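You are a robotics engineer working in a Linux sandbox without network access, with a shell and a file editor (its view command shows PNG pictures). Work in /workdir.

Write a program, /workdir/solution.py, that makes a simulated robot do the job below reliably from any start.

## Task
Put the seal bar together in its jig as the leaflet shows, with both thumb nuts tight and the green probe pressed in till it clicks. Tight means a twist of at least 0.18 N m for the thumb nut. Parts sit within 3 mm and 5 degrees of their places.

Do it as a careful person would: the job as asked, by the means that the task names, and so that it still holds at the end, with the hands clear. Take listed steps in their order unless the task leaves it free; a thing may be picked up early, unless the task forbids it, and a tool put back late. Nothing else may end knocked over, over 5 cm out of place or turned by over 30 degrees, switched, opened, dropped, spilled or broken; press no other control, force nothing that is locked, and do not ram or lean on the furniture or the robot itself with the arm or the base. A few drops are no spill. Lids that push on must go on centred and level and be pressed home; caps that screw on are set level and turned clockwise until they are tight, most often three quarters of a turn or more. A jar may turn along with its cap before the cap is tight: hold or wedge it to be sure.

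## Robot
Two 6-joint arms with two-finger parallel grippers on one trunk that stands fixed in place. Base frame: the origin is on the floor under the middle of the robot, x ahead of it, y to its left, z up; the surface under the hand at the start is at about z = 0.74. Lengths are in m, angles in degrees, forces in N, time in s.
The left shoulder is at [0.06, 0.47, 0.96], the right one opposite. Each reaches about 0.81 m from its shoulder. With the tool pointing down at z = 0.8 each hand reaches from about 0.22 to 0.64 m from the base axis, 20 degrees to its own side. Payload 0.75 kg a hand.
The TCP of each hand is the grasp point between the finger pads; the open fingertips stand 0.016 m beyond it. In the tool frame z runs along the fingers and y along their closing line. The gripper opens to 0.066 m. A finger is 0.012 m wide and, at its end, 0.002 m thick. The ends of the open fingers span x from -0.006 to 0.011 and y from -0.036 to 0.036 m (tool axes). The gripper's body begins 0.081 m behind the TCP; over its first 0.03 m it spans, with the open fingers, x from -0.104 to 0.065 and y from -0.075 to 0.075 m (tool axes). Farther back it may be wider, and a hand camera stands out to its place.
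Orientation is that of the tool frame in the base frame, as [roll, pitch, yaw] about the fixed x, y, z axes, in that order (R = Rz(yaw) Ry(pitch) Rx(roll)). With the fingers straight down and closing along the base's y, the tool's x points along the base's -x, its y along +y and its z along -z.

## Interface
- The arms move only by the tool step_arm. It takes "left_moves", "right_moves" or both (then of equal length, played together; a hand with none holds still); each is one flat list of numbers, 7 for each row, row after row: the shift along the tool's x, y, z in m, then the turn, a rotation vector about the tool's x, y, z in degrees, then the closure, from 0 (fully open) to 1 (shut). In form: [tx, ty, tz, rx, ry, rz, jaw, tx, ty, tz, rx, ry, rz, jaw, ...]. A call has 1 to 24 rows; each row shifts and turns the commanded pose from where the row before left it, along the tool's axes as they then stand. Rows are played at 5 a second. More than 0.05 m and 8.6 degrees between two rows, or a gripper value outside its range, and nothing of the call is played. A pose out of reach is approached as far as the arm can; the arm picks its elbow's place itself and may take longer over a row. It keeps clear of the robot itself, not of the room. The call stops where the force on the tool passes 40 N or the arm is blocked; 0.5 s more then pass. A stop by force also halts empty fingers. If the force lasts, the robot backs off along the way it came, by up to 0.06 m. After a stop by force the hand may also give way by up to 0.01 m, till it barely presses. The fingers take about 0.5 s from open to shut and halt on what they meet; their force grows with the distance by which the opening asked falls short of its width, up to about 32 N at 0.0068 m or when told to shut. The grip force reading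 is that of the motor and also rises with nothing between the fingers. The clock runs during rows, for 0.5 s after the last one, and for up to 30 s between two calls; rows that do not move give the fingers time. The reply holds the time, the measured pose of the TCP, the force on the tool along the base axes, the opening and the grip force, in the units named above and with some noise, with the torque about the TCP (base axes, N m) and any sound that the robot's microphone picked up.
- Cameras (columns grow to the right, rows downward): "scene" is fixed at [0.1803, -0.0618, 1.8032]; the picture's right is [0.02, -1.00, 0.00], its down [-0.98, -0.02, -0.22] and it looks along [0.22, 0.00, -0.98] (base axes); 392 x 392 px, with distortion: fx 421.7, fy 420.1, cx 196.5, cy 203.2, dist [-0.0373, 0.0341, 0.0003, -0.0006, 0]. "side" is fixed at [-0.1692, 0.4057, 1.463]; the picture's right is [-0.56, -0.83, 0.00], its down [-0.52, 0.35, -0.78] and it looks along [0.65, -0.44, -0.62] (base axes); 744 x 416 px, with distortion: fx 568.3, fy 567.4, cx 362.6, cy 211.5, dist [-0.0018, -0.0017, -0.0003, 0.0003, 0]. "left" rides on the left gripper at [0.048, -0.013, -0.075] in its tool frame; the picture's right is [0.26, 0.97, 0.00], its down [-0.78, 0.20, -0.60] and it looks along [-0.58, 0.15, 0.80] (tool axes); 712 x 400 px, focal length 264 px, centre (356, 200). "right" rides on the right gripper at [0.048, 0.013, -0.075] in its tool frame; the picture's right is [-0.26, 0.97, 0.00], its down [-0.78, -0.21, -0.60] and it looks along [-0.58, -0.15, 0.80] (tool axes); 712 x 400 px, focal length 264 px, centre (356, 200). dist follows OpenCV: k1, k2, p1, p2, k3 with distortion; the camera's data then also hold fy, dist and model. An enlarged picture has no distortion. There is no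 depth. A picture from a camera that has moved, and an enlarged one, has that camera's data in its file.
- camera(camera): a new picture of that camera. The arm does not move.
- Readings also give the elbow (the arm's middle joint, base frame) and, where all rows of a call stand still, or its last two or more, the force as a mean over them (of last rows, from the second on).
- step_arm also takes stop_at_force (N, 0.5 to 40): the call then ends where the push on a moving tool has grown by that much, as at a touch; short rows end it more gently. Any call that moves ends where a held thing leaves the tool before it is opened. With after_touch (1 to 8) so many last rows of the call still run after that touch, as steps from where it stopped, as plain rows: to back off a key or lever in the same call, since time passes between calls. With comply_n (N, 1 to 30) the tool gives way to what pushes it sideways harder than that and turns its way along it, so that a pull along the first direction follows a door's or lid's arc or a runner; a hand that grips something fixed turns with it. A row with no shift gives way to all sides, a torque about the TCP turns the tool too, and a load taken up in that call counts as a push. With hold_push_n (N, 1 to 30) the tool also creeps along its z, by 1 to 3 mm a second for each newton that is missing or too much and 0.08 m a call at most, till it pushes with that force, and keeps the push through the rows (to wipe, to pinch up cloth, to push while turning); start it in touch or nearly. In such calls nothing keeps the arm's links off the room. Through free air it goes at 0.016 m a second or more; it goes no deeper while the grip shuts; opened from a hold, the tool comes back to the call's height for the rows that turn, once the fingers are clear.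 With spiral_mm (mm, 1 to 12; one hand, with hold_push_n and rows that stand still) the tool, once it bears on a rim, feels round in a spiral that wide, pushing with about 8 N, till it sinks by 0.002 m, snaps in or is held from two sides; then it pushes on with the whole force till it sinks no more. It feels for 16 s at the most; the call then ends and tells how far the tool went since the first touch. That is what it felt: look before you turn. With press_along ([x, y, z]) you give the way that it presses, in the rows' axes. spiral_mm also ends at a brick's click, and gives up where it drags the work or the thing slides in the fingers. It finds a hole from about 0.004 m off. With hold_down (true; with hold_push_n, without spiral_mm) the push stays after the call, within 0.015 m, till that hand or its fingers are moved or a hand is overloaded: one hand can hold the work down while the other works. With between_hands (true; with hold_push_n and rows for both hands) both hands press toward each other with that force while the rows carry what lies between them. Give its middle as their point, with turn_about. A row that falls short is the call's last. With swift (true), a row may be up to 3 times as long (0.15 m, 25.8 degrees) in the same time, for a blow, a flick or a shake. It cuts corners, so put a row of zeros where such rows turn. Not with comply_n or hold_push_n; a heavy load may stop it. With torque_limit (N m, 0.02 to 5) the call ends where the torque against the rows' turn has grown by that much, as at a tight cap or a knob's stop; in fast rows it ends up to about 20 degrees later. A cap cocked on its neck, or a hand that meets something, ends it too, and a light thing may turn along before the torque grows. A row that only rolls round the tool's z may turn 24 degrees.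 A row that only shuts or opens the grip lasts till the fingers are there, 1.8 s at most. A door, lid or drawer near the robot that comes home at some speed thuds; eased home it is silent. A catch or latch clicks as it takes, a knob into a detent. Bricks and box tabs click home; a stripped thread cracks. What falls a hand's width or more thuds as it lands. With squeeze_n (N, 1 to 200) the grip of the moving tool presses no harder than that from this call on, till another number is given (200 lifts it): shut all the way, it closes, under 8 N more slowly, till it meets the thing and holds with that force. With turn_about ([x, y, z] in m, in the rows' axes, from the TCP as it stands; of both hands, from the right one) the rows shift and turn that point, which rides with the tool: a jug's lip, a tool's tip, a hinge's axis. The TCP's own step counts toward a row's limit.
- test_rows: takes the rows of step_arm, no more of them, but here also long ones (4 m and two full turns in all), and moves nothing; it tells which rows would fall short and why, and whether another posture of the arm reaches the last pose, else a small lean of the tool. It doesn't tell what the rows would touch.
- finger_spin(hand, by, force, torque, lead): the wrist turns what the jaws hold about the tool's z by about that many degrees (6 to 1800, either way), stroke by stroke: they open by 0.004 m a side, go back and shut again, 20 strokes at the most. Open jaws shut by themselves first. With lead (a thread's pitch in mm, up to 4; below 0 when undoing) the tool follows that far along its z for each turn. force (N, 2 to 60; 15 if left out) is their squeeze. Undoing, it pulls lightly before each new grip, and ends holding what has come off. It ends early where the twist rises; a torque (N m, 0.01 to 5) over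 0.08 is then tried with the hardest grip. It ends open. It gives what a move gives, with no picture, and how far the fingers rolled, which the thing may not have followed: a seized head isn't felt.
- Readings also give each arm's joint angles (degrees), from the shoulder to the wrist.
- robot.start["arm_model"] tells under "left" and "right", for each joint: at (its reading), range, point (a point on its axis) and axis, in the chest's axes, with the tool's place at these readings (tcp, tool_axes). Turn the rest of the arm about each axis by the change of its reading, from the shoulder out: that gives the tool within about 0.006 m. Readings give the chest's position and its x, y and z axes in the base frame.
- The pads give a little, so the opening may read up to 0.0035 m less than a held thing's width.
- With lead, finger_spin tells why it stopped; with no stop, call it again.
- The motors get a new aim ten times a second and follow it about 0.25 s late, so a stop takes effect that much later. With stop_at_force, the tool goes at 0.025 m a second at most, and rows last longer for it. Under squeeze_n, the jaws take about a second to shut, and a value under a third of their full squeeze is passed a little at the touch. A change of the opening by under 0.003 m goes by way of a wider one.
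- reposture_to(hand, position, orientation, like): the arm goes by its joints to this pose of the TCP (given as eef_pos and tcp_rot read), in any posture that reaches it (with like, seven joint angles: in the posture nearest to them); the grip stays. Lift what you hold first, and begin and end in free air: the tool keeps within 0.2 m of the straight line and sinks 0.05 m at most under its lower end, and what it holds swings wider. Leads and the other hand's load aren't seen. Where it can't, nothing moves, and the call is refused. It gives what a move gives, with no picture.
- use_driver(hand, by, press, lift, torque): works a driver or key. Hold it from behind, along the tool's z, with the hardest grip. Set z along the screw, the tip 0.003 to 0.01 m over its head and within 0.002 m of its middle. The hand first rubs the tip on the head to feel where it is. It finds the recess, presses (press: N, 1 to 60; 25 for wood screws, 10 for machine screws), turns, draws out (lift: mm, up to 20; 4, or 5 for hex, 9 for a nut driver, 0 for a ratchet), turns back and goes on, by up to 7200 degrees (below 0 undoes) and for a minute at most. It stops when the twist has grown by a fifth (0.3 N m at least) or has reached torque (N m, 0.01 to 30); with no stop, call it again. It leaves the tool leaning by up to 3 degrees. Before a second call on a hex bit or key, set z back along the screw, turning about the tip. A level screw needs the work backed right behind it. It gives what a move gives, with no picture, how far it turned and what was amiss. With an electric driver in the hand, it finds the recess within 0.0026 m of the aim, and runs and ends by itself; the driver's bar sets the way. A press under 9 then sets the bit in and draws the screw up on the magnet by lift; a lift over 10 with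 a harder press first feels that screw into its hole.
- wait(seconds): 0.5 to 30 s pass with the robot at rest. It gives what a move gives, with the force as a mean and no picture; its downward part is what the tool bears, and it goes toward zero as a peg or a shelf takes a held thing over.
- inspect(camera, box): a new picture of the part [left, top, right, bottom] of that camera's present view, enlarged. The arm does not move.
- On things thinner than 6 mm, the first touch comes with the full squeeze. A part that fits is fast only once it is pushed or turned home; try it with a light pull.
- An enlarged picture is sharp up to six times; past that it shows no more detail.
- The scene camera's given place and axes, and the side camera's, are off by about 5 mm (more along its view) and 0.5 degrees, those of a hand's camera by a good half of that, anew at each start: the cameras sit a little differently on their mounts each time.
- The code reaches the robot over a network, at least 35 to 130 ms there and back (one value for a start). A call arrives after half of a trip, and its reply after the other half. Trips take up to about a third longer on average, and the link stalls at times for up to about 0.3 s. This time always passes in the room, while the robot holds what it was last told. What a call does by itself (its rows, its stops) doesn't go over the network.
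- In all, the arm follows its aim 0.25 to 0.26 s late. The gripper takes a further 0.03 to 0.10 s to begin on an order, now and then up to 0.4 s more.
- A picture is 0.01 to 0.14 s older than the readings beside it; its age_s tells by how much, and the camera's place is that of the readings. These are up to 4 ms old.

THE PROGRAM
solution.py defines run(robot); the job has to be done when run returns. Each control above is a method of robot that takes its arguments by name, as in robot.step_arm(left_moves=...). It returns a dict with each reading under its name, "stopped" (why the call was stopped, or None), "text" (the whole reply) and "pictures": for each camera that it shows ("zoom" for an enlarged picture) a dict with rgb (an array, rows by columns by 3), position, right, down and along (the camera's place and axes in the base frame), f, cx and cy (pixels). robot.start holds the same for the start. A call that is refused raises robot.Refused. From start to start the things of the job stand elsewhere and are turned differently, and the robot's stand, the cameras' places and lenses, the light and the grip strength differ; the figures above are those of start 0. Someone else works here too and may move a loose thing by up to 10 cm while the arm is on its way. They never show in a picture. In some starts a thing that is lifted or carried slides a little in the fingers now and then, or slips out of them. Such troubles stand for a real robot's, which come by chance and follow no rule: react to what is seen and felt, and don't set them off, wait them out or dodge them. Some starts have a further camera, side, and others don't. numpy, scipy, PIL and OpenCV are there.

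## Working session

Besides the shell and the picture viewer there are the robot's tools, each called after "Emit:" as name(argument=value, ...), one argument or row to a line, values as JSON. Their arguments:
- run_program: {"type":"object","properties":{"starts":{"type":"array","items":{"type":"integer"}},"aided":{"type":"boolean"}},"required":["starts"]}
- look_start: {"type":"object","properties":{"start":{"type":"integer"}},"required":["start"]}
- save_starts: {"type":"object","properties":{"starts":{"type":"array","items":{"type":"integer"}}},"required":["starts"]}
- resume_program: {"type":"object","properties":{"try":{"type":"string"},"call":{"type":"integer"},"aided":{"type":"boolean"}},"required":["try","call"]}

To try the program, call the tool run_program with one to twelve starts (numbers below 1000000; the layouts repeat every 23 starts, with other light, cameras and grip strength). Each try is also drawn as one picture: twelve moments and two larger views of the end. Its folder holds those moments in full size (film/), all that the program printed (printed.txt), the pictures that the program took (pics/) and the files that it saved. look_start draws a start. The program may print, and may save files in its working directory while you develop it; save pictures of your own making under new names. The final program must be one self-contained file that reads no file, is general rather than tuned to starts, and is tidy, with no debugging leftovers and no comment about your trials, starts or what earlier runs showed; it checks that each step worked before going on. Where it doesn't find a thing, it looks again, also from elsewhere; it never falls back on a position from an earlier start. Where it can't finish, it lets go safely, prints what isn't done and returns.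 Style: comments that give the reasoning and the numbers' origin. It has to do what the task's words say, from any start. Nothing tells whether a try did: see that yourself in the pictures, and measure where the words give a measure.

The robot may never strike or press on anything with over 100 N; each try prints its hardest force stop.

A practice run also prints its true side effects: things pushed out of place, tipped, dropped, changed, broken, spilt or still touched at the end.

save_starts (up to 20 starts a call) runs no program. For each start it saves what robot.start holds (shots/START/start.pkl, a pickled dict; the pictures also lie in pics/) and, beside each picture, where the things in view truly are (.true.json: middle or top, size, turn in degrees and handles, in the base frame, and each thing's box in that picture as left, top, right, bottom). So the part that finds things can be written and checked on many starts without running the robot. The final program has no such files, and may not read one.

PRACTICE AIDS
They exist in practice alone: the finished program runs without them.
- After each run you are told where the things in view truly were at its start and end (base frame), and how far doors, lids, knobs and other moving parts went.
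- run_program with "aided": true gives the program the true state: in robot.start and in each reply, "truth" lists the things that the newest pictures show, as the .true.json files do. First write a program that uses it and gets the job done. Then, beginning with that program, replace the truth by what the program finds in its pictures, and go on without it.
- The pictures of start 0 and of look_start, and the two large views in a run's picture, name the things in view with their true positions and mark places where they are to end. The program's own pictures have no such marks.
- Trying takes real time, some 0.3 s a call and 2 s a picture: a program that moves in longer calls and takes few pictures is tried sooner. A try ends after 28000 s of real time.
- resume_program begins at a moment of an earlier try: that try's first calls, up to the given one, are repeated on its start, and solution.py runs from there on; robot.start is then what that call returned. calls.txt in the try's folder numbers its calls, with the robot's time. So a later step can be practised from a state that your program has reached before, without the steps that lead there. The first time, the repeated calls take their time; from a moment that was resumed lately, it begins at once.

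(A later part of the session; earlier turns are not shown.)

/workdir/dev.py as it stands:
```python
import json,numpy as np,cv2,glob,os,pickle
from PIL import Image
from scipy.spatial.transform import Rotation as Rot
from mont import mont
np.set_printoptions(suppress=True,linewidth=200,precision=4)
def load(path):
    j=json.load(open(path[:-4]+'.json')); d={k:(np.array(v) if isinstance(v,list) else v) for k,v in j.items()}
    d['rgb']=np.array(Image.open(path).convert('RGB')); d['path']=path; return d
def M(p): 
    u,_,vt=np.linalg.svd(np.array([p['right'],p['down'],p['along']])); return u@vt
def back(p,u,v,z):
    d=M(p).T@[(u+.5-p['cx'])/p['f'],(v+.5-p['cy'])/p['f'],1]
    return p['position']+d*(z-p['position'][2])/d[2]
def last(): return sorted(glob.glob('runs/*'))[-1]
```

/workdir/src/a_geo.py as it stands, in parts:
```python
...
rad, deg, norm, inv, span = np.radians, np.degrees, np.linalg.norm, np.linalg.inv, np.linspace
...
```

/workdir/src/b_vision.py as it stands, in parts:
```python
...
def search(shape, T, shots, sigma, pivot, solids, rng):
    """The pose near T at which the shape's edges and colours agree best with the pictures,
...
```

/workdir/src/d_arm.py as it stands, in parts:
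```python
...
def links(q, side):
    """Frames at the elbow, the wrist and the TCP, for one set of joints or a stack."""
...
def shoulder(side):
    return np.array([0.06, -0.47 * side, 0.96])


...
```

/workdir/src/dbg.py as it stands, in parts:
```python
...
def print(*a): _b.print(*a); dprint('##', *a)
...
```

```bash
cd /workdir && cat src/b_vision.py src/dbg.py src/r0.py res.sh f.sh k4.py n8.py
```

```text
# ---------------------------------------------------------------- seeing

BLUE, BRASS, BROWN, GREEN, LIGHT, DARK, UNSEEN, ANY = range(8)
# How well a pixel's colour (column) suits the one expected (row).  Steel takes any colour
# but the bench's, and a dark pixel may be a shadow or the robot.
SUITS = np.eye(8, dtype=np.float32)
SUITS[:, UNSEEN], SUITS[:DARK, DARK], SUITS[ANY, BRASS:UNSEEN] = 0.6, 0.3, 1


class Shape:
    """What a rigid thing looks like: edges to measure it by, patches of colour to find
    it by, and convex bodies that hide things and must not be hit.  Built in mm."""

    def __init__(self):
        # An edge point: place, tangent, direction into its face, that face's normal, colour.
        self.edges = np.zeros((0, 13))
        self.patches = np.zeros((0, 4))         # place, colour
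        self.tubes = []                         # their outline depends on the view
        self.solids = []

    def _add_edges(self, points, tangent, inward, normal, colour):
        columns = np.broadcast_arrays(points * MM, tangent, inward, normal)
        self.edges = np.vstack([self.edges, np.c_[np.hstack(columns), [colour] * len(points)]])

    def line(self, a, b, inward, normal, colour, step=3):
        a, b = np.array(a, float), np.array(b, float)
        n = max(3, int(norm(b - a) / step))
        self._add_edges(np.linspace(a, b, n + 2)[1:-1], unit(b - a), inward, normal, colour)

    def block(self, x, y, z, colour, faces="xyz"):
        """A box with the rims of its faces across the named axes."""
        limits = (x, y, z)
        self.solids.append(box(*limits))
        for i in map("xyz".index, faces):
            for side in (0, 1):
                for j in {0, 1, 2} - {i}:
                    for end in (0, 1):
                        a = np.zeros(3)
                        a[i], a[j] = limits[i][side], limits[j][end]
                        along = np.eye(3)[3 - i - j]
                        self.line(a + along * limits[3 - i - j][0], a + along * limits[3 - i - j][1],
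                                  np.eye(3)[j] * (1 - 2 * end), np.eye(3)[i] * (2 * side - 1), colour)

    def circle(self, centre, normal, radius, colour, hole=False):
        out = ring(normal, int(np.clip(5 * radius, 16, 48)))
        self._add_edges(centre + radius * out, np.cross(normal, out), out if hole else -out,
                        normal, colour)

    def tube(self, a, b, radius, colour, ends=(True, True)):
        """A cylinder, with the rims of those ends that have a sharp one."""
        a, b = np.array(a, float), np.array(b, float)
        axis = unit(b - a)
        self.tubes.append((a * MM, b * MM, radius * MM, colour))
        self.solids.append(Solid(np.vstack([e + radius * ring(axis, 12) for e in (a, b)]) * MM))
        out = ring(axis, int(np.clip(5 * radius, 16, 48)))
        for centre, normal, sharp in zip((a, b), (-axis, axis), ends):
            if sharp:
                self.circle(centre, normal, radius, colour)
                self._add_edges(centre + radius * out, np.cross(axis, out), -normal, out, colour)

    def patch(self, xs, ys, zs, colour):
        grid = np.stack(np.meshgrid(xs, ys, zs), -1).reshape(-1, 3) * MM
        self.patches = np.vstack([self.patches, np.c_[grid, [colour] * len(grid)]])

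    def plus(self, other, T):
        """This shape together with another that stands at T in its frame."""
        both, R = Shape(), T[:3, :3]
        e, p = other.edges, other.patches
        both.edges = np.vstack([self.edges, np.c_[apply(T, e[:, :3]), e[:, 3:6] @ R.T,
                                                  e[:, 6:9] @ R.T, e[:, 9:12] @ R.T, e[:, 12]]])
        both.patches = np.vstack([self.patches, np.c_[apply(T, p[:, :3]), p[:, 3]]])
        both.tubes = self.tubes + [(apply(T, a), apply(T, b), r, c) for a, b, r, c in other.tubes]
        both.solids = self.solids + other.solids_at(T)
        return both

    def around(self, point, radius):
        """Just the edges that are near the vertical through a point."""
        near = Shape()
        near.edges = self.edges[norm(self.edges[:, :2] - point[:2], axis=1) < radius]
        near.tubes = [tube for tube in self.tubes if norm(tube[0][:2] - point[:2]) < radius]
        return near

    def solids_at(self, T):
        return [s.at(T) for s in self.solids]

    def outline(self, eye):
        """The edge points that face the eye: place, tangent, inward direction, colour."""
        e = self.edges
        e = e[(unit(eye - e[:, :3]) * e[:, 9:12]).sum(1) > 0.12]
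        found = [e[:, [0, 1, 2, 3, 4, 5, 6, 7, 8, 12]]]
        for a, b, radius, colour in self.tubes:
            axis = unit(b - a)
            across = eye - a - axis * ((eye - a) @ axis)
            sine = radius / norm(across)
            if sine < 0.9:
                n = int(np.clip(norm(b - a) / MM, 6, 40))
                for side in (-1, 1):
                    out = sine * unit(across) + side * np.sqrt(1 - sine ** 2) * np.cross(axis, unit(across))
                    points = np.linspace(a, b, n + 2)[1:-1] + radius * out
                    found.append(np.c_[points, np.tile(np.r_[axis, -out, colour], (n, 1))])
        return np.vstack(found)


def tints(rgb):
    """Logarithmic lightness, red against blue, and green against both: light of another
    strength or cast only adds a constant to each."""
    r, g, b = np.moveaxis(np.log(cv2.GaussianBlur(rgb, (0, 0), 0.7) + 8), 2, 0)
    return np.stack([(r + g + b) / 3, r - b, g - (r + b) / 2], -1)


def bench_tint(rgb):
    t = tints(rgb.astype(np.float32)).reshape(-1, 3)
    return np.median(t[(t[:, 1] < -0.25) & (t[:, 0] > np.log(50))], axis=0)


def camera_pose(picture):
    axes = np.array([picture["right"], picture["down"], picture["along"]]).T
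    return frame(picture["position"], Rotation.from_matrix(axes).as_matrix())


class View:
    """The geometry of a picture without distortion.  Screens are the solids of the robot
    that may be in the way."""

    def __init__(self, picture, pose, screens):
        self.f = picture["f"]
        self.centre = np.array([picture["cx"], picture["cy"]]) - 0.5
        self.size = np.array(picture["rgb"].shape[1::-1])
        self.pose = pose
        self.screens = [solid.at(inv(pose)) for solid in screens]

    def pixels(self, points):
        """Where points show, and how far ahead of the camera they are."""
        c = apply(inv(self.pose), points)
        return self.centre + self.f * c[..., :2] / np.maximum(c[..., 2:], 1e-3), c[..., 2]

    def covers(self, uv, border=4):
        return ((uv > border) & (uv < self.size - 1 - border)).all(-1)

    def sees(self, points, solids):
        uv, depth = self.pixels(points)
        seen = self.covers(uv) & (depth > 0.02)
        for solid in solids:
            seen[seen] = ~solid.hides(self.pose[:3, 3], points[seen])
        local = apply(inv(self.pose), points)
        for solid in self.screens:
            seen[seen] = ~solid.hides(np.zeros(3), local[seen], 0.7 * MM)
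        return seen

    def motion(self, points, centre):
        """Where points show, and how those pixels move with a twist about the centre."""
        uv, depth = self.pixels(points)
        pull = np.dstack([np.tile(np.eye(2), (len(uv), 1, 1)), (self.centre - uv) / self.f])
        pull = (self.f / depth)[:, None, None] * pull @ self.pose[:3, :3].T
        return uv, np.dstack([pull, np.cross((points - centre)[:, None], pull)])

    def outline(self, shape, T, solids):
        """The shape's edge points in view, their normals in the picture and the colours inside."""
        e = shape.outline(apply(inv(T), self.pose[:3, 3]))
        e = e[self.sees(apply(T, e[:, :3]), solids + shape.solids_at(T))]
        points = apply(T, e[:, :3])
        uv, _ = self.pixels(points)
        tangent, inward = (self.pixels(apply(T, e[:, :3] + 1e-4 * e[:, k:k + 3]))[0] - uv for k in (3, 6))
        normal = unit(tangent[:, ::-1] * [1, -1] + 1e-12)
        return points, normal * np.where((normal * inward).sum(1) < 0, -1, 1)[:, None], e[:, 9].astype(int)

    def information(self, shape, T, solids):
        """What the visible edges would tell of a shape's pose if each were measured to 1 mm."""
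        points, normal, _ = self.outline(shape, T, solids)
        J = (normal[..., None] * self.motion(points, T[:3, 3])[1]).sum(1) * self.pixels(points)[1][:, None] / self.f
        return J.T @ J / MM ** 2


class Shot(View):
    """A view with its picture."""

    def __init__(self, picture, pose, tint, screens=()):
        super().__init__(picture, pose, screens)
        self.rgb = picture["rgb"].astype(np.float32)
        # Against the bench's blue, grey things are 0.5 redder, brass and the plate 1.3;
        # brass is 0.25 greener than the plate, and the probe 0.5.
        light, red, green = np.moveaxis(tints(self.rgb) - tint, 2, 0)
        self.colours = np.where(light > -0.1, LIGHT, DARK).astype(np.uint8)
        self.colours[(red < 0.22) & (light > -0.7)] = BLUE
        self.colours[red > 0.85] = BROWN
        self.colours[(red > 0.8) & (green > 0.11)] = BRASS
        self.colours[(red < 0.7) & (green > 0.28)] = GREEN

    def plan(self, points):
        """The colour behind each of many points, with the robot blanked out."""
        v, u = np.mgrid[2:self.size[1]:4, 2:self.size[0]:4]
        rays = np.c_[(np.c_[u.ravel(), v.ravel()] - self.centre) / self.f, np.ones(u.size)]
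        hidden = np.zeros(u.size, np.uint8)
        for solid in self.screens:
            hidden |= solid.hides(np.zeros(3), 2 * rays, MM)
        hidden = cv2.resize(cv2.dilate(hidden.reshape(u.shape), None), self.colours.shape[::-1])
        uv, depth = self.pixels(points)
        uv[depth < 0.02] = -1
        return cv2.remap(np.where(hidden, UNSEEN, self.colours).astype(np.uint8), uv.astype(np.float32), None,
                         cv2.INTER_NEAREST, borderValue=UNSEEN)

    def news(self, earlier):
        """This shot with all that already showed in an earlier one painted over in the bench's
        blue.  The grain is about one grey level, and soft shadows are up to twenty."""
        shot = copy(self)
        shot.colours = np.where(abs(cv2.GaussianBlur(self.rgb - earlier, (0, 0), 1)).max(2) > 22, self.colours, BLUE)
        return shot

    def colour_at(self, uv):
        u, v = np.moveaxis(np.clip(np.rint(uv), 0, self.size - 1).astype(int), -1, 0)
        return self.colours[v, u]

    @cached_property
    def evidence(self):
        """Pictures of how well each pixel suits each colour, and then of how near it is to an
        edge whose normal has each of 12 directions.  Beyond the border all is undecided."""
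        smooth = cv2.GaussianBlur(self.rgb, (0, 0), 1.2)
        du, dv = (cv2.Sobel(smooth, -1, *order, scale=0.25) for order in ((1, 0), (0, 1)))
        doubled = ((du + 1j * dv) ** 2).sum(2)
        slope = 10 * np.sqrt(doubled)
        edges = cv2.Canny(slope.real.astype(np.int16), slope.imag.astype(np.int16), 60, 110, L2gradient=True) > 0
        angle = np.angle(slope, deg=True)
        layers = [cv2.GaussianBlur(row[self.colours], (0, 0), 2) for row in SUITS]
        for direction in range(0, 180, 15):
            elsewhere = ~(edges & (abs(wrap(angle - direction, 180)) < 20))
            layers.append(1 / (1 + cv2.distanceTransform(elsewhere.astype(np.uint8), cv2.DIST_L2, 3) ** 1.5 / 6))
        return np.pad(np.array(layers)[:, 1:-1, 1:-1], ((0, 0), (1, 1), (1, 1)), constant_values=0.4)

    def edge_offsets(self, uv, normal, colour, reach):
        """How far along normal (which points into the face) the best edge lies from each
        pixel, and whether there is one with the face's colour on its inner side."""
        steps = np.arange(-reach - 2, reach + 3)
        path = uv[:, None] + steps[:, None] * normal[:, None]
        along = normal[:, None, ::-1] * [1.5, -1.5]
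        profile = sum(cv2.remap(self.rgb, (path + k * along).astype(np.float32), None, cv2.INTER_LINEAR,
                                borderMode=cv2.BORDER_REPLICATE) for k in (-1, 0, 1)) / 3
        slope = norm(profile[:, 2:] - profile[:, :-2], axis=2)
        before, mid, after = slope[:, :-2], slope[:, 1:-1], slope[:, 2:]
        inner = self.colour_at(path[:, 2:-2] + 2.5 * normal[:, None])
        fits = (inner == colour[:, None]) | (colour[:, None] == ANY)
        peak = (mid > before) & (mid >= after) & (mid > 9) & fits
        score = peak * np.sqrt(mid) * np.exp(-0.5 * (steps[2:-2] / (0.6 * reach)) ** 2)
        i, k = np.arange(len(uv)), score.argmax(1)
        bend = np.minimum(before[i, k] - 2 * mid[i, k] + after[i, k], -1e-6)
        return steps[2:-2][k] + 0.5 * (before[i, k] - after[i, k]) / bend, peak[i, k]


def spread(shift, turn):
    """Standard deviations of a pose from mm and degrees, each one number or three."""
    return np.r_[np.ones(3) * shift * MM, rad(np.ones(3) * turn)]


def search(shape, T, shots, sigma, pivot, solids, rng):
    """The pose near T at which the shape's edges and colours agree best with the pictures,
    by differential evolution: a local fit would lock on to the nearest of many parallel edges."""
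    views = []
    for shot in shots:
        points, normal, colour = shot.outline(shape, T, solids)
        patches = np.c_[apply(T, shape.patches[:, :3]), shape.patches[:, 3]]
        patches = patches[shot.sees(patches[:, :3], solids + shape.solids_at(T))]
        direction = np.rint(deg(np.arctan2(normal[:, 1], normal[:, 0])) / 15) % 12
        marks = np.vstack([rng.permutation(np.c_[points, len(SUITS) + direction])[:120], rng.permutation(patches)[:60]])
        uv, J = shot.motion(marks[:, :3], pivot)
        views.append((shot, marks[:, 3].astype(int), (uv + 0.5).T.astype(np.float32), (J * sigma).transpose(1, 2, 0)))

    def score(x):
        total = -0.5 * (x ** 2).sum(1)
        for shot, layer, uv, J in views:
            u, v = (np.clip(uv[k] + x @ J[k], 0, shot.size[k] - 1).astype(int) for k in (0, 1))
            total += 0.8 * shot.evidence[layer, v, u].sum(1)
        return total

    x = 1.3 * rng.standard_normal((3000, 6))
    x = x[np.argsort(-score(x))[:120]]
    scores = score(x)
    for _ in range(70):
        a, b = rng.integers(len(x), size=(2, len(x)))
        leaders = x[rng.choice(np.argsort(-scores)[:25], len(x))]
        trial = x + rng.uniform(0.2, 0.9, (len(x), 1)) * (leaders - x + x[a] - x[b])
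        new = score(trial)
        x[new > scores], scores = trial[new > scores], np.maximum(new, scores)
    return twist(x[scores.argmax()] * sigma, pivot) @ T


class Fit:
    """A measured pose; share is the part of the expected edge points that were found."""

    def __init__(self, pose, found, share, cov):
        self.pose, self.found, self.share, self.cov = pose, found, share, cov


def match_edges(shape, T, prior, shots, sigma, pivot, solids, reaches):
    """Least squares on the distances between the shape's edges and the pictures', which
    are sought again within each of the reaches (mm).  The prior pose holds what the
    edges leave open."""
    for reach in reaches:
        x = offset(frame(pivot), T @ inv(prior) @ frame(pivot))
        centre = pivot + x[:3]
        rows, expected = [], 0
        for shot in shots:
            points, normal, colour = shot.outline(shape, T, solids)
            if len(points):
                uv, J = shot.motion(points, centre)
                scale = MM * shot.f / shot.pixels(points)[1]
                pixels = int(np.clip(round(reach * np.median(scale)), 2, 30))
                miss, ok = shot.edge_offsets(uv, normal, colour, pixels)
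                noise = np.hypot(0.3, 0.1 * scale)
                rows.append(np.c_[(normal[..., None] * J).sum(1), miss, noise, np.maximum(noise, pixels / 4)][ok])
                expected += len(points)
        if not rows:
            return Fit(prior, 0, 0, np.diag(sigma ** 2))
        rows = np.vstack(rows)
        J, (miss, noise, width), step = rows[:, :6], rows[:, 6:].T, np.zeros(6)
        for narrowing in (3, 2, 1, 1):
            # Neighbouring points share their errors, so four count as one.
            weight = 0.25 / noise ** 2 / (1 + ((miss - J @ step) / (narrowing * width)) ** 2) ** 2
            information = J.T @ (J * weight[:, None]) + np.diag(sigma ** -2)
            step = np.linalg.solve(information, J.T @ (weight * miss) - x / sigma ** 2)
        T = twist(step, centre) @ T
    found = int((abs(miss - J @ step) < 2 * noise).sum())
    return Fit(T, found, found / expected, np.linalg.inv(information))


def locate(shape, T, shots, sigma, pivot=None, solids=()):
    """Measure a shape that is expected at T, give or take sigma about the pivot."""
    pivot, solids, rng = T[:3, 3] if pivot is None else pivot, list(solids), np.random.default_rng(0)
    fits = []
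    while len(fits) < 2 or len(fits) < 5 and max(fit.share for fit in fits) < 0.7:
        start = search(shape, T, shots, sigma, pivot, solids, rng) if fits else T
        fits.append(match_edges(shape, start, T, shots, sigma, pivot, solids, (2, 1.5, 1, 0.7, 0.5, 0.5)))
    return max(fits, key=lambda fit: fit.found)

# ---- development only
import pickle, time as _time
def show(A, B): return (offset(A, B) * [1e3, 1e3, 1e3, 57.3, 57.3, 57.3]).round(1)
_LOG = []
import builtins as _b
_OUT = open('dbg.txt', 'w')
def dprint(*a): _b.print(*a, file=_OUT); _OUT.flush()
def print(*a): _b.print(*a); dprint('##', *a)
_shot0 = Eyes.shot
def _shot(self, camera, box=None):
    s = _shot0(self, camera, box); s.index = len(_LOG); s.camera = camera
    _LOG.append(dict(camera=camera, pose=s.pose.copy(), tint=self.tint[camera], screens=[(x.corners, x.planes) for x in s.screens], fits=[],
                     arms={n: (a.pose, a.q, a.gap, a.mount, a.errors) for n, a in self.arms.items()}))
    return s
Eyes.shot = _shot
_locate0 = locate
def _name(shape):
    if len(shape.edges) > len(BAR.edges): return 'BAR'
    for k, v in globals().items():
        if v is shape or getattr(v, 'shape', None) is shape: return k
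    return '?'
def locate(shape, T, shots, sigma, pivot=None, solids=()):
    f = _locate0(shape, T, shots, sigma, pivot, solids)
    o = offset(T, f.pose)
    dprint('   fit', _name(shape), [(s.camera, s.index) for s in shots], f.found, round(f.share, 2), 'moved', (o[:3] * 1e3).round(1), deg(o[3:]).round(1),
          'sd', (np.sqrt(np.diag(f.cov)) * [1e3, 1e3, 1e3, 57, 57, 57]).round(1))
    for s in shots: _LOG[s.index]['fits'].append(dict(name=_name(shape), T0=T, T=f.pose, sigma=sigma, pivot=pivot, pose=s.pose.copy(), share=f.share, group=[x.index for x in shots],
                                                      solids=[(x.corners, x.planes) for x in solids]))
    return f
_CALLS = []; _TRUTH = []
_play0 = Arm.play
def _play(self, aims, **k):
    q0 = self.q; r = _play0(self, aims, **k)
    _CALLS.append(dict(name=self.name, q0=q0, aim=self.aim, q=self.q, edges=np.array([self.lead(self.q,-np.ones(6)),self.lead(self.q,np.ones(6))]), pose=self.pose, n=len(aims), text=self.reply['text'], stopped=r))
    if r: dprint('   STOP', self.name, r)
    odd = [l for l in self.reply['text'].split('\n') if not l.startswith(('left', 'right', 'chest', 'clock', 'stop'))]
    if odd: dprint('   REPLY', self.reply['clock'], odd)
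    return r
Arm.play = _play
np.set_printoptions(suppress=True, linewidth=200, precision=4)
import io, zlib, base64
def _shared(): return {k: v for k, v in globals().items() if isinstance(v, (Kind, Shape))}
class _Counted:
    def __init__(s, robot, n=0): s._r, s.n, s.start = robot, n, robot.start; s.Refused = robot.Refused
    def __getattr__(s, k):
        f = getattr(s._r, k)
        def g(**a):
            s.n += 1; r = f(**a)
            if k == 'inspect' and r.get('truth'): _TRUTH.append((s.n, len(_LOG), r['truth']))
            return r
        return g
def checkpoint(job, label, extra=None):
    ids = {id(v): k for k, v in _shared().items()}; robot = job.eyes.robot; ids[id(robot)] = 'robot'
    class P(pickle.Pickler):
        def persistent_id(s, o):
            if id(o) in ids: return ids[id(o)]
            if isinstance(o, type) and globals().get(o.__name__) is o and o.__name__ in ('Job', 'Arm', 'Eyes', 'Relief', 'Part', 'Shape', 'Solid', 'Move', 'Load'): return o.__name__
            if isinstance(o, np.ndarray) and o.dtype == np.uint8 and o.ndim == 3: return 'rgb%d,%d' % o.shape[:2]
            if isinstance(o, np.ndarray) and o.dtype == np.float32 and o.ndim == 3: return ('jpg', cv2.imencode('.jpg', o.astype(np.uint8), [1, 97])[1].tobytes())
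    job.bench.grown = {}
    f = io.BytesIO(); P(f).dump((job, extra, robot.n)); open('cp_%s_%d.bin' % (label, robot.n), 'wb').write(zlib.compress(f.getvalue()))
    dprint('CHECKPOINT', label, robot.n, 'clock', max(a.reply['clock'] for a in job.arms))
def restore(robot):
    class U(pickle.Unpickler):
        def persistent_load(s, k): return cv2.imdecode(np.frombuffer(k[1], np.uint8), 1).astype(np.float32) if isinstance(k, tuple) else robot if k == 'robot' else np.zeros((*eval(k[3:]), 3), np.uint8) if k.startswith('rgb') else globals()[k]
    job, extra, robot.n = U(io.BytesIO(zlib.decompress(base64.b64decode(STATE)))).load()
    return job, extra
_run0 = run
def run(robot):
    robot = _Counted(robot)
    try: _run0(robot)
    except Exception:
        import traceback; print(traceback.format_exc()[-400:])
    finally: import resource; dprint('RSS MB', resource.getrusage(0).ru_maxrss // 1024, 'cpu', _time.process_time()); pickle.dump((_LOG, _CALLS), open('log.pkl', 'wb')); pickle.dump(_TRUTH, open('truth.pkl', 'wb'))

def run(robot):
    job, x = restore(robot)
    job.begin = job.make_room = lambda: None
    job.work()
#!/bin/bash
# res.sh CHECKPOINT.bin experiment : build a solution.py that resumes from a checkpoint
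cd /workdir; echo "STATE='$(base64 -w0 $1)'" > src/state.py; ./build.sh state $2 dbg
#!/bin/bash
grep -v "fit \|sink\|stroke \|push\|SURVEY\|TIPS\|REPLY.*stops so far\|  from " runs/$1/dbg.txt | cut -c1-${2:-150}
from lib import *
import re,sys
np.set_printoptions(suppress=True,linewidth=200,precision=1)
log,calls=pickle.load(open('runs/'+sys.argv[1]+'/log.pkl','rb'))
a,b=float(sys.argv[2]),float(sys.argv[3])
for c in calls:
    t=float(re.search(r'clock: ([\d.]+)',c['text']).group(1))
    if a<=t<=b:
        n=c['name']; g=lambda k: re.search(n+'_'+k+r': (.*)',c['text']).group(1)
        print(t,n,c['n'],c['pose'][:3,3]*1e3,c['pose'][:3,2]*10,deg(c['aim']-c['q']),g('contact_force'),g('moment'),g('finger_gap'),g('finger_force'),c['stopped'] or '', [l for l in c['text'].split('\n') if 'heard' in l])
from lib import *
import re,sys
np.set_printoptions(suppress=True,linewidth=200,precision=1)
for f in sorted(glob.glob('runs/%s*/dbg.txt'%sys.argv[1])):
    txt=open(f).read(); calls=None
    for m in re.finditer(r'(While [a-z ]+): the (\w+) hand has met something\nCHECKPOINT trouble (\d+) clock ([\d.]+)',txt):
        calls=calls or pickle.load(open(f.replace('dbg.txt','log.pkl'),'rb'))[1]
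        k=[i for i,c in enumerate(calls) if abs(float(re.search(r'clock: ([\d.]+)',c['text']).group(1))-float(m.group(4)))<.06][0]
        print(f.split('/')[1],m.group(1),m.group(4))
        for c in calls[k-2:k+1]:
            g=lambda key: re.search(c['name']+'_'+key+r': (.*)',c['text']).group(1)
            print('   ',c['name'],c['n'],c['pose'][:3,3]*1e3,'q',deg(c['q']).round(),'lag',deg(c['aim']-c['q']),'sag0',deg(c['edges'].mean(0))[0].round(1),g('contact_force'),g('moment'))
```

```bash
cd /workdir && python3 n8.py 025 | cut -c1-220; python3 k4.py 025_start37 670 686 | cut -c1-200
```

```text
025_start25 While fitting the nut 1443.2
    left 7 [489.6  54.5 879.7] q [-42.  58.  29.  -5.  93.   7.] lag [-0.   0.7 -1.8  0.1  0.8  0.7] sag0 -0.0 [-7.7, 6.7, -1.5] [0.0, -0.09, 0.09]
    right 38 [371.5  16.  892.6] q [ 67.  29.  94. -57.  23.  71.] lag [-0.1  0.6 -0.7  1.5 -0.5 -1.6] sag0 1.0 [-1.4, -6.5, 2.1] [-0.09, -0.02, -0.05]
    right 1 [365.9  22.8 897.4] q [ 68.  29.  94. -60.  24.  74.] lag [-0.1  0.  -0.4  1.3 -0.3 -1.4] sag0 1.0 [-0.2, -2.1, 1.1] [0.02, 0.02, 0.02]
025_start26 While making room 269.9
    right 33 [ 271.9 -472.8 1029.7] q [  3. -28. 123.  -2.  84.   5.] lag [ 0.7  0.  -0.2 -1.2  0.2  1.4] sag0 -0.0 [4.6, 0.2, 3.1] [0.05, 0.11, 0.09]
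    right 33 [516.7 -72.  813.6] q [ 37.  56.  51.  20.  61. -60.] lag [ 0.1  0.2 -0.4  0.  -0.5 -0.2] sag0 1.0 [-8.1, -5.6, 1.5] [-0.1, 0.1, -0.03]
    right 1 [510.3 -67.3 812.8] q [ 38.  56.  51.  19.  62. -59.] lag [ 0.1 -0.7 -0.4 -0.3  0.   0.2] sag0 1.0 [-0.9, -0.5, -1.6] [0.08, -0.1, 0.06]
025_start26 While fitting the nut 1445.2
    left 27 [ 262.5  466.4 1019.9] q [  4. -29. 126.  -2.  83.   7.] lag [-0.8  1.6 -1.8  1.6  0.8 -0.1] sag0 0.0 [4.2, 0.1, 1.4] [0.05, -0.09, 0.08]
    right 33 [ 552.2 -134.   820.8] q [  39.   47.   67.  -15.   49. -141.] lag [-0.3  0.1 -0.4 -0.5 -0.3 -0. ] sag0 1.0 [-6.0, -3.9, 1.3] [-0.01, 0.11, -0.17]
    right 1 [ 545.5 -124.7  822.7] q [  41.   47.   66.  -15.   49. -140.] lag [-0.2 -1.  -0.3 -0.8 -0.2  1.1] sag0 1.0 [2.8, 1.7, -2.4] [-0.13, 0.01, 0.07]
025_start30 While fitting the clamp 1027.5
    right 17 [ 271.  -472.7 1028. ] q [ -2. -24. 120.   0.  87.  -8.] lag [ 1.   1.1 -0.2 -1.4  0.1  1.7] sag0 -0.3 [4.8, -1.3, 2.4] [0.01, -0.09, 0.06]
    right 30 [338.  -10.2 901.6] q [ 72.  34.  84. -55.  62.  95.] lag [-0.3  1.5 -1.1  0.9 -0.7 -0.6] sag0 1.0 [-2.3, -7.0, 1.8] [-0.06, 0.06, -0.04]
    right 1 [332.   -5.4 906.4] q [ 74.  34.  84. -57.  62.  97.] lag [-0.3  0.7 -0.7  0.9 -0.8 -0.6] sag0 1.0 [-1.4, -2.5, -0.5] [0.05, 0.08, 0.06]
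025_start30 While fitting the clamp 1052.0
    right 25 [ 268.2 -469.9 1030.1] q [ -1. -26. 121.  -1.  87.  -6.] lag [ 0.9  1.8 -0.6 -1.2  0.1  1.2] sag0 1.0 [3.7, 1.8, 1.5] [-0.06, -0.03, -0.02]
    right 33 [412.  -13.9 905.5] q [ 60.  40.  65. -32.  65.  67.] lag [-0.4  1.3 -0.5  0.5 -0.9 -0.5] sag0 1.0 [-4.3, -8.9, -0.1] [-0.06, 0.08, 0.01]
    right 1 [406.3  -7.8 910.6] q [ 62.  40.  65. -34.  66.  69.] lag [-0.4  0.9 -0.7  0.8 -0.5 -0.6] sag0 1.0 [-0.7, -2.6, -1.6] [-0.1, 0.09, -0.03]
025_start38 While fitting the plate 467.9
    left 74 [582.2 131.8 835.5] q [ -27.   55.   49.  -25.   65. -111.] lag [-0.   0.4 -0.2 -0.3  0.1  0.4] sag0 0.1 [0.4, 0.3, 1.5] [0.13, 0.08, 0.01]
    right 33 [476.8  41.9 910.7] q [51. 39. 72. -3. 26.  4.] lag [-0.1  0.4 -0.4  0.2 -0.6  0.2] sag0 1.0 [-4.9, -7.3, 0.5] [-0.08, 0.07, 0.06]
    right 1 [468.8  47.8 910.2] q [52. 39. 72. -4. 26.  6.] lag [-0.  -1.3 -0.4  0.3 -0.  -0.1] sag0 1.0 [1.5, 1.0, -3.9] [0.03, -0.05, 0.03]
025_start39 While fitting the nut 1065.4
    left 17 [ 266.3  467.8 1025.4] q [ -2. -28. 124.   4.  85.   2.] lag [-0.2  1.1 -0.9  1.2  0.3  0.2] sag0 -0.0 [4.9, -1.0, 2.1] [0.05, -0.07, 0.06]
    right 33 [ 540.9 -192.7  817.6] q [ 25.  43.  72.  20.  53. -63.] lag [-0.   0.3 -0.7 -0.4  0.2 -0.3] sag0 1.0 [-8.0, -4.2, 0.6] [-0.08, 0.05, -0.01]
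    right 1 [ 537.  -185.7  819.1] q [ 26.  43.  72.  20.  54. -63.] lag [ 0.1 -1.  -0.3 -0.8 -0.   0.6] sag0 1.0 [-1.4, -0.9, -3.6] [0.02, -0.09, 0.04]
676.6 left 37 [519.1  59.6 847.7] [ 2.4  1.3 -9.6] [-0.1 -0.1  0.3  0.8 -0.  -0.5] [-2.1, 1.1, 2.3] [0.13, 0.04, -0.06] 0.0395 0.0  []
679.3 left 7 [519.8  60.6 823.2] [ 2.4  1.4 -9.6] [-0.1 -0.1  1.2  0.7 -0.9 -0.7] [0.6, 0.1, 1.9] [0.12, 0.01, -0.07] 0.0395 0.0  []
680.3 left 2 [518.1  62.1 814.2] [ 2.3  1.5 -9.6] [-0.1 -0.3  0.6  0.5 -0.8  0. ] [-9.3, 9.3, 0.4] [-0.02, -0.05, -0.11] 0.0395 0.0  []
681.5 left 2 [524.8  54.2 842. ] [ 2.7  1.1 -9.6] [-0.1 -1.9  3.5  0.6 -2.5 -0.2] [-8.4, 8.7, 0.3] [-0.04, -0.03, 0.05] 0.0395 0.0  []
682.9 left 4 [525.2  53.  837.9] [ 2.9  1.  -9.5] [ 0.1  2.6  0.5  0.1  0.  -0.4] [4.8, -5.9, 18.2] [0.36, 0.44, 0.0] 0.0395 0.0  []
683.8 left 1 [525.1  53.  838.5] [ 2.9  0.9 -9.5] [-0.  -0.  -0.1  0.4 -0.7 -0.2] [7.3, -8.7, 5.2] [0.26, 0.22, 0.01] 0.0402 1.8  []
685.2 left 3 [524.3  52.  838.5] [ 2.9  0.8 -9.5] [-0.   0.2 -0.6  0.8 -0.3 -0.2] [0.7, -2.0, 0.1] [0.08, 0.03, -0.02] 0.0001 22.3  []
686.0 left 1 [524.5  51.7 837.3] [ 3.   0.8 -9.5] [-0.  -0.6  0.7  0.4 -1.  -0.2] [7.9, -9.2, 5.1] [0.11, 0.22, -0.01] 0.0001 22.3  []
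```

```bash
cd /workdir && cat lib.py | head -40; cat > p1.py <<'EOF'
from lib import *
import re,sys
np.set_printoptions(suppress=True,linewidth=220,precision=2)
log,calls=pickle.load(open('runs/'+sys.argv[1]+'/log.pkl','rb'))
a,b=float(sys.argv[2]),float(sys.argv[3])
for c in calls:
    t=float(re.search(r'clock: ([\d.]+)',c['text']).group(1))
    if a<=t<=b:
        s=1 if c['name']=='right' else -1
        print(t,c['n'],'q',deg(c['q']),'aim',deg(c['aim']),'aimpos',(links(c['aim'],s)[2][:3,3]*1e3).round(),'pos',(links(c['q'],s)[2][:3,3]*1e3).round(),'sag',deg(c['edges'].mean(0))[:5])
EOF
python3 p1.py 025_start37 670 686; grep -n "^6[0-9][0-9] \|679\.\|680\.\|681\." runs/025_start37/calls.txt | grep "679\.\|680\.\|681\." | cut -c1-400
```

```text
from dev import *
for f in ('a_geo','b_vision','c_shapes','d_arm','e_bench','f_eyes','g_plan','h_job'):
    if os.path.exists(f'/workdir/src/{f}.py'): exec(open(f'/workdir/src/{f}.py').read())
def campose(p): return frame(p['position'],M(p).T)
def overlay(shot,items,solids=(),im=None,col=(255,0,0)):
    im=shot.rgb.astype(np.uint8).copy() if im is None else im
    for shape,T in items:
        e=shape.outline(apply(inv(T),shot.pose[:3,3])); P=apply(T,e[:,:3]); P=P[shot.sees(P,list(solids)+shape.solids_at(T))]
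        for u in shot.pixels(P)[0]: cv2.circle(im,tuple(np.round(u*16).astype(int)),13,col,-1,cv2.LINE_AA,4)
    return im
def wire(shot,solids,im=None,col=(0,255,0)):
    im=shot.rgb.astype(np.uint8).copy() if im is None else im
    for s in solids:
        uv,z=shot.pixels(s.corners)
        if (z>.005).all(): cv2.polylines(im,[cv2.convexHull(np.clip(uv,-5000,5000).round().astype(np.int32))],True,col,1,cv2.LINE_AA)
    return im
def mount(s):
    R=np.array([[-.2542*s,.9672,0],[-.7766,-.2032*s,-.5963],[-.5764,-.1527*s,.8028]]);u,_,vt=np.linalg.svd(R)
    return frame([.0489-.0035,.0121*s,-.0744],(u@vt).T)
def shape_of(n):
    v=globals()[n]; return getattr(v,'shape',v)
class Run:
    def __init__(s,d):
        d='runs/'+d
        s.d=d; s.log,s.calls=pickle.load(open(d+'/log.pkl','rb')); s.files=sorted(glob.glob(d+'/pics/*_zoom.png'),key=lambda f:int(os.path.basename(f).split('_')[0]))[-len(s.log):]
    def shot(s,i,pose=None):
        l=s.log[i]; x=Shot(load(s.files[i]),l['pose'] if pose is None else pose,l['tint']); x.screens=[Solid(*c) for c in l['screens']]; return x
    def show(s,i,screens=False):
        l=s.log[i]; x=s.shot(i); im=x.rgb.astype(np.uint8).copy()
        for f in l['fits']:
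            x.pose=f['pose']
            if f['name']!='?': im=overlay(x,[(shape_of(f['name']),f['T'])],[Solid(*c) for c in f['solids']],im)
        if screens: im=wire(x,[c.at(x.pose) for c in x.screens],im)
        cv2.putText(im,str(i),(3,14),0,.5,(255,255,0)); return im
def cp(path):
    import io,zlib
    class U(pickle.Unpickler):
        def persistent_load(s,k): return cv2.imdecode(np.frombuffer(k[1],np.uint8),1).astype(np.float32) if isinstance(k,tuple) else None if k=='robot' else np.zeros((*eval(k[3:]),3),np.uint8) if k.startswith('rgb') else globals()[k]
    return U(io.BytesIO(zlib.decompress(open(glob.glob('runs/'+path+'*.bin')[0],'rb').read()))).load()[0]
def dprint(*a): print(*a)
676.6 37 q [-46.86  64.01  25.48  16.63  83.78 -75.23] aim [-46.98  63.94  25.74  17.4   83.74 -75.68] aimpos [525.  58. 851.] pos [525.  57. 851.] sag [-0.1  -2.17  1.65  0.53 -1.11]
679.3 7 q [-46.88  65.62  27.    17.05  81.29 -76.75] aim [-46.98  65.48  28.17  17.73  80.39 -77.44] aimpos [526.  59. 822.] pos [525.  58. 826.] sag [-0.11 -1.35  0.16  0.72 -0.07]
680.3 2 q [-46.88  65.92  28.08  17.01  80.57 -77.73] aim [-46.98  65.65  28.68  17.54  79.77 -77.72] aimpos [525.  58. 817.] pos [524.  59. 817.] sag [-0.11 -1.29  0.38  0.67 -0.34]
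681.5 2 q [-46.91  65.39  23.97  16.91  82.17 -76.84] aim [-46.98  63.45  27.49  17.47  79.68 -77.04] aimpos [531.  51. 848.] pos [530.  52. 845.] sag [-0.1  -1.32  0.24  0.62 -0.43]
682.9 4 q [-47.07  63.16  29.37  17.44  77.9  -77.12] aim [-46.96  65.72  29.9   17.57  77.92 -77.52] aimpos [526.  57. 810.] pos [530.  50. 841.] sag [-0.08 -1.13  1.99  0.64 -2.19]
683.8 1 q [-47.13  62.06  31.49  17.69  76.41 -77.12] aim [-47.16  62.03  31.36  18.07  75.71 -77.3 ] aimpos [533.  48. 844.] pos [530.  50. 842.] sag [-0.08 -1.12  1.99  0.64 -2.19]
685.2 3 q [-47.12  61.78  31.99  17.31  75.99 -77.12] aim [-47.16  62.03  31.36  18.07  75.71 -77.3 ] aimpos [533.  48. 844.] pos [530.  49. 842.] sag [-0.08 -1.12  1.99  0.64 -2.19]
686.0 1 q [-47.16  61.28  33.28  17.5   74.82 -77.13] aim [-47.21  60.67  33.98  17.95  73.8  -77.3 ] aimpos [532.  48. 844.] pos [530.  49. 841.] sag [-0.08 -1.11  1.99  0.64 -2.19]
501:501 679.3 s step_arm
502:502 680.3 s step_arm
503:503 681.5 s step_arm
909:909 1681.1 s step_arm
```

```bash
cd /workdir && cat > p2.py <<'EOF'
from lib import *
np.set_printoptions(suppress=True,linewidth=220,precision=2)
rows=[]
for f in sorted(glob.glob('runs/025*/log.pkl')):
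    calls=pickle.load(open(f,'rb'))[1]
    for c in calls:
        if c['n']>10 and abs(c['q'][0]-c['q0'][0])>rad(5) and not c['stopped']:
            s=1 if c['name']=='right' else -1
            r=norm(c['pose'][:2,3]-shoulder(s)[:2]); way=np.sign(c['q'][0]-c['q0'][0])
            rows.append((int(f.split('start')[1].split('/')[0]),s,r,way,deg(c['aim']-c['q'])[0],deg(c['edges'].mean(0))[0],c['n']))
rows=np.array(rows)
for lo,hi in((0,.3),(.3,.5),(.5,.6),(.6,.8)):
  for s in(-1,1):
    for w in(-1,1):
        m=(rows[:,2]>lo)&(rows[:,2]<=hi)&(rows[:,1]==s)&(rows[:,3]==w)
        if m.sum()>3: print(lo,s,w,m.sum(),'lag',np.percentile(rows[m,4],[2,10,50,90,98]),'sag',np.percentile(rows[m,5],[2,50,98]))
EOF
python3 p2.py
```

```text
0 -1 1 100 lag [-1.03 -0.79 -0.21  0.38  0.7 ] sag [-0.25  0.02  0.78]
0 1 -1 134 lag [-0.15  0.23  0.74  1.43  1.91] sag [-0.33  0.    1.  ]
0.3 -1 -1 30 lag [-0.56 -0.47 -0.19  0.01  0.13] sag [-1.   -0.29  0.24]
0.3 1 1 20 lag [-0.12  0.09  0.2   0.55  0.59] sag [0.04 0.69 1.  ]
0.5 -1 -1 74 lag [-0.43 -0.37 -0.17  0.24  0.52] sag [-0.98 -0.32  0.27]
0.5 -1 1 22 lag [-0.11 -0.01  0.3   0.42  0.47] sag [-0.29  0.01  0.27]
0.5 1 -1 10 lag [-0.41 -0.35 -0.26 -0.16 -0.14] sag [-0.12  0.08  0.2 ]
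0.5 1 1 87 lag [-0.37 -0.19  0.21  0.38  0.61] sag [-0.19  0.79  1.  ]
0.6 -1 -1 170 lag [-0.65 -0.56 -0.32  0.01  0.22] sag [-0.68 -0.06  0.3 ]
0.6 -1 1 138 lag [0.02 0.17 0.34 0.5  0.59] sag [-0.33 -0.06  0.22]
0.6 1 -1 50 lag [-0.37 -0.32 -0.14 -0.02  0.42] sag [-0.06  0.21  0.4 ]
0.6 1 1 93 lag [-0.34 -0.12  0.22  0.83  0.95] sag [-0.24  0.26  1.  ]
```

```bash
cd /workdir && grep -h "^## While" runs/02[2-5]*/dbg.txt | sed 's/## While //' | sort | uniq -c | sort -rn | head -40; grep -H "EXAMINED" runs/02[2-5]*/dbg.txt | cut -c6-170
```

```text
     30 taking the hands away: there is no place to lay it down
     29 fitting the heater: a move is out of reach
     22 fitting the probe: a move is out of reach
     13 fitting the nut: a move is out of reach
      9 fitting the probe: the right hand has met something
      8 fitting the heater: there is no place to lay it down
      7 fitting the clamp: there is no place to lay it down
      6 tightening a nut: the fingers missed the nut
      6 fitting a probe: no hand can take it
      6 fitting a plate: no hand can take it
      5 fitting the heater: it does not go on
      4 fitting the clamp: it is not on its seat
      4 fitting a nut: there is no place to lay it down
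      3 fitting the probe: no hand can take it
      3 fitting the nut: the right hand has met something
      3 fitting the heater: it cannot be set down as it is held
      3 fitting the clamp: a move is out of reach
      2 taking the hands away: the right hand has met something
      2 making room: the hand does not get down to it
      2 fitting the plate: the right hand has met something
      2 fitting the heater: it is no longer where it was
      2 fitting the clamp: the right hand has met something
      2 fitting the clamp: it is no longer where it was
      1 taking the hands away: stopped in row 6 (right hand): the force on the tool passed its limit at 40 N (the readings are from after the stop); the commanded pose is now the measured one
      1 taking the hands away: stopped in row 4 (right hand): the force on the tool passed its limit at 40 N (the readings are from after the stop); the commanded pose is now the measured one
      1 taking the hands away: stopped in row 12 (right hand): the force on the tool passed its limit at 40 N (the readings are from after the stop); the commanded pose is now the measured one
      1 making room: the right hand has met something
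      1 making room: the fingers missed it
      1 fitting the probe: the fingers missed it
      1 fitting the probe: stopped in row 3 (right hand): the held thing left the tool; the commanded pose is now the measured one
      1 fitting the probe: it is not on its seat
      1 fitting the probe: it is no longer where it was
      1 fitting the probe: it cannot be set down as it is held
      1 fitting the plate: the left hand has met something
      1 fitting the plate: stopped in row 9 (right hand): the held thing left the tool; the commanded pose is now the measured one
      1 fitting the plate: stopped in row 3 (right hand): the held thing left the tool; the commanded pose is now the measured one
      1 fitting the plate: stopped in row 11 (right hand): the held thing left the tool; the commanded pose is now the measured one
      1 fitting the plate: it cannot be set down as it is held
      1 fitting the plate: a move is out of reach
      1 fitting the nut: the left hand has met something
024_start1/dbg.txt:EXAMINED heater 0.57 217 [629.0577 285.9178 765.9176] [-0.01  1.   -0.01] [-0.    0.01  1.  ]
024_start1/dbg.txt:EXAMINED heater 0.73 269 [401.295  -13.3785 749.2622] [ 0.    1.   -0.01] [0.   0.01 1.  ]
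024_start1/dbg.txt:EXAMINED heater 0.59 241 [460.1159 226.3754 750.9174] [-0.5   0.87 -0.01] [-0.01  0.01  1.  ]
024_start1/dbg.txt:EXAMINED heater 0.68 251 [391.8357  51.2861 748.1201] [-0.19  0.98 -0.01] [-0.    0.01  1.  ]
024_start1/dbg.txt:EXAMINED heater 0.62 256 [458.9186 228.5038 750.0968] [-0.5   0.87 -0.01] [-0.01  0.01  1.  ]
024_start1/dbg.txt:EXAMINED clamp 0.77 478 [428.3533  20.3576 748.6531] [0.02 1.   0.  ] [-0. -0.  1.]
024_start1/dbg.txt:EXAMINED probe 0.77 228 [580.7622  12.896  809.107 ] [-0.09  0.07  0.99] [ 0.   -1.    0.07]
024_start19/dbg.txt:EXAMINED plate 0.9 530 [431.2227  48.0599 744.8453] [-0.02  1.    0.  ] [-0. -0.  1.]
024_start7/dbg.txt:EXAMINED plate 0.99 528 [ 399.2232 -194.6223  745.8881] [-0.99  0.11  0.01] [ 0.01 -0.    1.  ]
024_start7/dbg.txt:EXAMINED probe 0.83 342 [579.7674 -23.7907 748.9717] [-0.71 -0.7   0.  ] [0. 0. 1.]
024_start7/dbg.txt:EXAMINED probe 0.84 345 [579.7282 -23.9085 748.5255] [-0.71 -0.7   0.  ] [0.01 0.   1.  ]
024_start7/dbg.txt:EXAMINED probe 0.85 351 [579.7836 -23.8441 748.7371] [-0.71 -0.7   0.01] [0.   0.01 1.  ]
024_start8/dbg.txt:EXAMINED nut 0.78 215 [ 663.8158 -100.8156  749.4391] [-0.98  0.19  0.01] [ 0.01 -0.01  1.  ]
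024_start8/dbg.txt:EXAMINED nut 0.73 191 [400.8916  21.7226 751.3148] [0.   1.   0.01] [-0.   -0.01  1.  ]
024_start8/dbg.txt:EXAMINED nut 0.82 225 [ 664.0423 -100.946   749.2828] [-0.98  0.19  0.  ] [ 0.   -0.01  1.  ]
024_start8/dbg.txt:EXAMINED nut 0.7 182 [365.1882 -63.8522 749.4576] [ 0.    1.   -0.01] [-0.    0.01  1.  ]
025_start26/dbg.txt:EXAMINED probe 0.7 337 [527.0586 -84.521  749.3056] [-0.    1.    0.02] [-0.   -0.02  1.  ]
025_start26/dbg.txt:EXAMINED probe 0.69 332 [526.9785 -84.6421 749.3953] [-0.    1.    0.01] [-0.   -0.01  1.  ]
025_start26/dbg.txt:EXAMINED probe 0.73 350 [527.0517 -84.8168 749.2346] [-0.    1.    0.01] [ 0.   -0.01  1.  ]
025_start26/dbg.txt:EXAMINED probe 0.65 307 [372.3765 -29.4255 749.4206] [-0.02  1.    0.  ] [-0. -0.  1.]
025_start30/dbg.txt:EXAMINED clamp 0.78 466 [456.2477  32.5821 760.4496] [-0.01 -1.    0.06] [-0.26  0.06  0.96]
025_start30/dbg.txt:EXAMINED clamp 0.94 576 [413.787    1.1624 752.2129] [-0.01  1.   -0.  ] [0.15 0.   0.99]
025_start30/dbg.txt:EXAMINED clamp 0.89 529 [520.2299 -33.4674 782.325 ] [-0.  1.  0.] [-0. -0.  1.]
025_start30/dbg.txt:EXAMINED clamp 0.86 510 [520.5483 -33.5341 782.2904] [-0.  1.  0.] [-0.01 -0.    1.  ]
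025_start30/dbg.txt:EXAMINED clamp 0.91 535 [520.1461 -34.2781 781.9978] [-0.01  1.    0.  ] [-0. -0.  1.]
```

```bash
cd /workdir && ./f.sh 025_start30 140 | sed -n '/left5/,$p' | head -70
```

```text
CHECKPOINT left5 258 clock 375.5
MOVE clamp left 37 [0.37 0.11 0.74] [-49.  45.  81.  -1.  54. -15.] [0.    0.    0.018 1.   ]
   at pick [-0.7  0.7 -0.  -0.  -0.  -0.3] 1.1
   gap 0.0539 held [-0.9973 -0.2017 17.9514]
   place mark [18.6862] raised 0.0
MOVE clamp right 32 direct [ 54.  60.  61.  44.  34. 106.] [ 0.     -0.0063  0.0175  1.    ]
   at pick [-1.1 -1.   0.7 -0.   0.3  0.1] -0.4
   gap 0.0541 held [-6.069   1.2342 18.585 ]
   place mark [18.1024] raised 0.0
   STOP right stopped in row 16 (right hand): the held thing left the tool; the commanded pose is now the measured one
## While fitting the clamp: stopped in row 16 (right hand): the held thing left the tool; the commanded pose is now the measured one
CHECKPOINT trouble 315 clock 465.0
EXAMINED clamp 0.78 466 [456.2477  32.5821 760.4496] [-0.01 -1.    0.06] [-0.26  0.06  0.96]
MOVE clamp right 25 direct [ 49.  54.  64.  15.  35. -63.] [-0.0014  0.0055  0.0236  1.    ]
   at pick [ 0.2  0.5  1.1  0.6  0.1 -0.1] -1.9
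   gap 0.0538 held [ 8.9878  1.9296 23.4813]
   place mark [17.8623] raised 0.0
   STOP right stopped in row 12 (right hand): the held thing left the tool; the commanded pose is now the measured one
## While fitting the clamp: stopped in row 12 (right hand): the held thing left the tool; the commanded pose is now the measured one
CHECKPOINT trouble 367 clock 534.5
EXAMINED clamp 0.94 576 [413.787    1.1624 752.2129] [-0.01  1.   -0.  ] [0.15 0.   0.99]
MOVE clamp right 30 direct [ 42.  54.  71.  51.  48. -87.] [-0.     -0.0003  0.0177  1.    ]
   at pick [ 1.5  0.3  0.8  0.2 -0.2 -0.1] 1.3
   gap 0.0538 held [12.1157  1.4013 14.3928]
   place mark [17.9627] raised 0.0
   over [-1.4 -1.8 45.4  0.1 -0.9  0.4]
   over [-2.1 -1.5 42.3 -0.4  0.3  0. ]
CHECKPOINT clamp_over 438 clock 625.5
   before release [-0.1 -0.6  5.9 -0.   0.   0. ]
SEATED clamp [-0.  -0.6  5.7  0.  -0.7  0. ] 0.91
SEATED clamp [ 0.  -0.6  5.6  0.  -0.7  0. ] 0.92
## While fitting the clamp: it is not on its seat
CHECKPOINT trouble 482 clock 671.8
EXAMINED clamp 0.89 529 [520.2299 -33.4674 782.325 ] [-0.  1.  0.] [-0. -0.  1.]
MOVE clamp right 35 direct [ 34.  60.  50.  32.  57. 102.] [ 0.     -0.0051  0.0182  1.    ]
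   at pick [ 0.5  0.1  1.3 -0.2  0.2  0.2] -0.4
   gap 0.054 held [-6.073  -0.4255 19.2526]
   place mark [17.3764] raised 0.0
   over [-0.6 -1.9 45.9 -0.5  0.2 -0.1]
   over [ 1.  -0.1 44.2  0.1 -0.1  0.1]
CHECKPOINT clamp_over 551 clock 765.1
   CAUGHT 23.188880372290054
   CAUGHT 20.93839540215292
   CAUGHT 18.70865522034981
   before release [-0.  -0.8  5.6  0.1  0.3  0.4]
SEATED clamp [ 0.3 -0.7  5.4  0.  -0.7  0.1] 0.89
SEATED clamp [ 0.3 -0.7  5.4 -0.1 -0.5  0.1] 0.86
## While fitting the clamp: it is not on its seat
CHECKPOINT trouble 630 clock 850.3
EXAMINED clamp 0.86 510 [520.5483 -33.5341 782.2904] [-0.  1.  0.] [-0.01 -0.    1.  ]
MOVE clamp right 36 direct [ 32.  58.  58.  49.  52. -93.] [-0.     -0.0067  0.017   1.    ]
   at pick [ 1.   0.1  0.5  0.4 -0.4 -0.2] -1.1
   gap 0.0539 held [ 7.4872  1.1297 17.1613]
   place mark [18.3234] raised 0.0
   over [-2.1 -1.8 47.6 -0.5 -0.6  0.2]
   over [-0.7 -1.  43.7 -0.2 -0.1  0.2]
CHECKPOINT clamp_over 691 clock 935.6
   before release [-0.1 -0.7  5.1  0.2  0.4  0.2]
SEATED clamp [-0.1 -0.8  5.1 -0.1 -0.5  0.1] 0.9
SEATED clamp [-0.1 -0.8  5.1 -0.2 -0.3  0.1] 0.82
## While fitting the clamp: it is not on its seat
CHECKPOINT trouble 737 clock 984.4
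## While fitting the clamp: the right hand has met something
CHECKPOINT trouble 767 clock 1027.5
## While fitting the clamp: the right hand has met something
CHECKPOINT trouble 788 clock 1052.0
EXAMINED clamp 0.91 535 [520.1461 -34.2781 781.9978] [-0.01  1.    0.  ] [-0. -0.  1.]
MOVE clamp right 37 direct [ 32.  58.  58.  49.  52. -93.] [ 0.     -0.0067  0.017   1.    ]
   at pick [-0.5  1.  -0.3 -0.1  0.   0.1] -0.4
   gap 0.0537 held [ 7.4268 -0.5494 15.9496]
```

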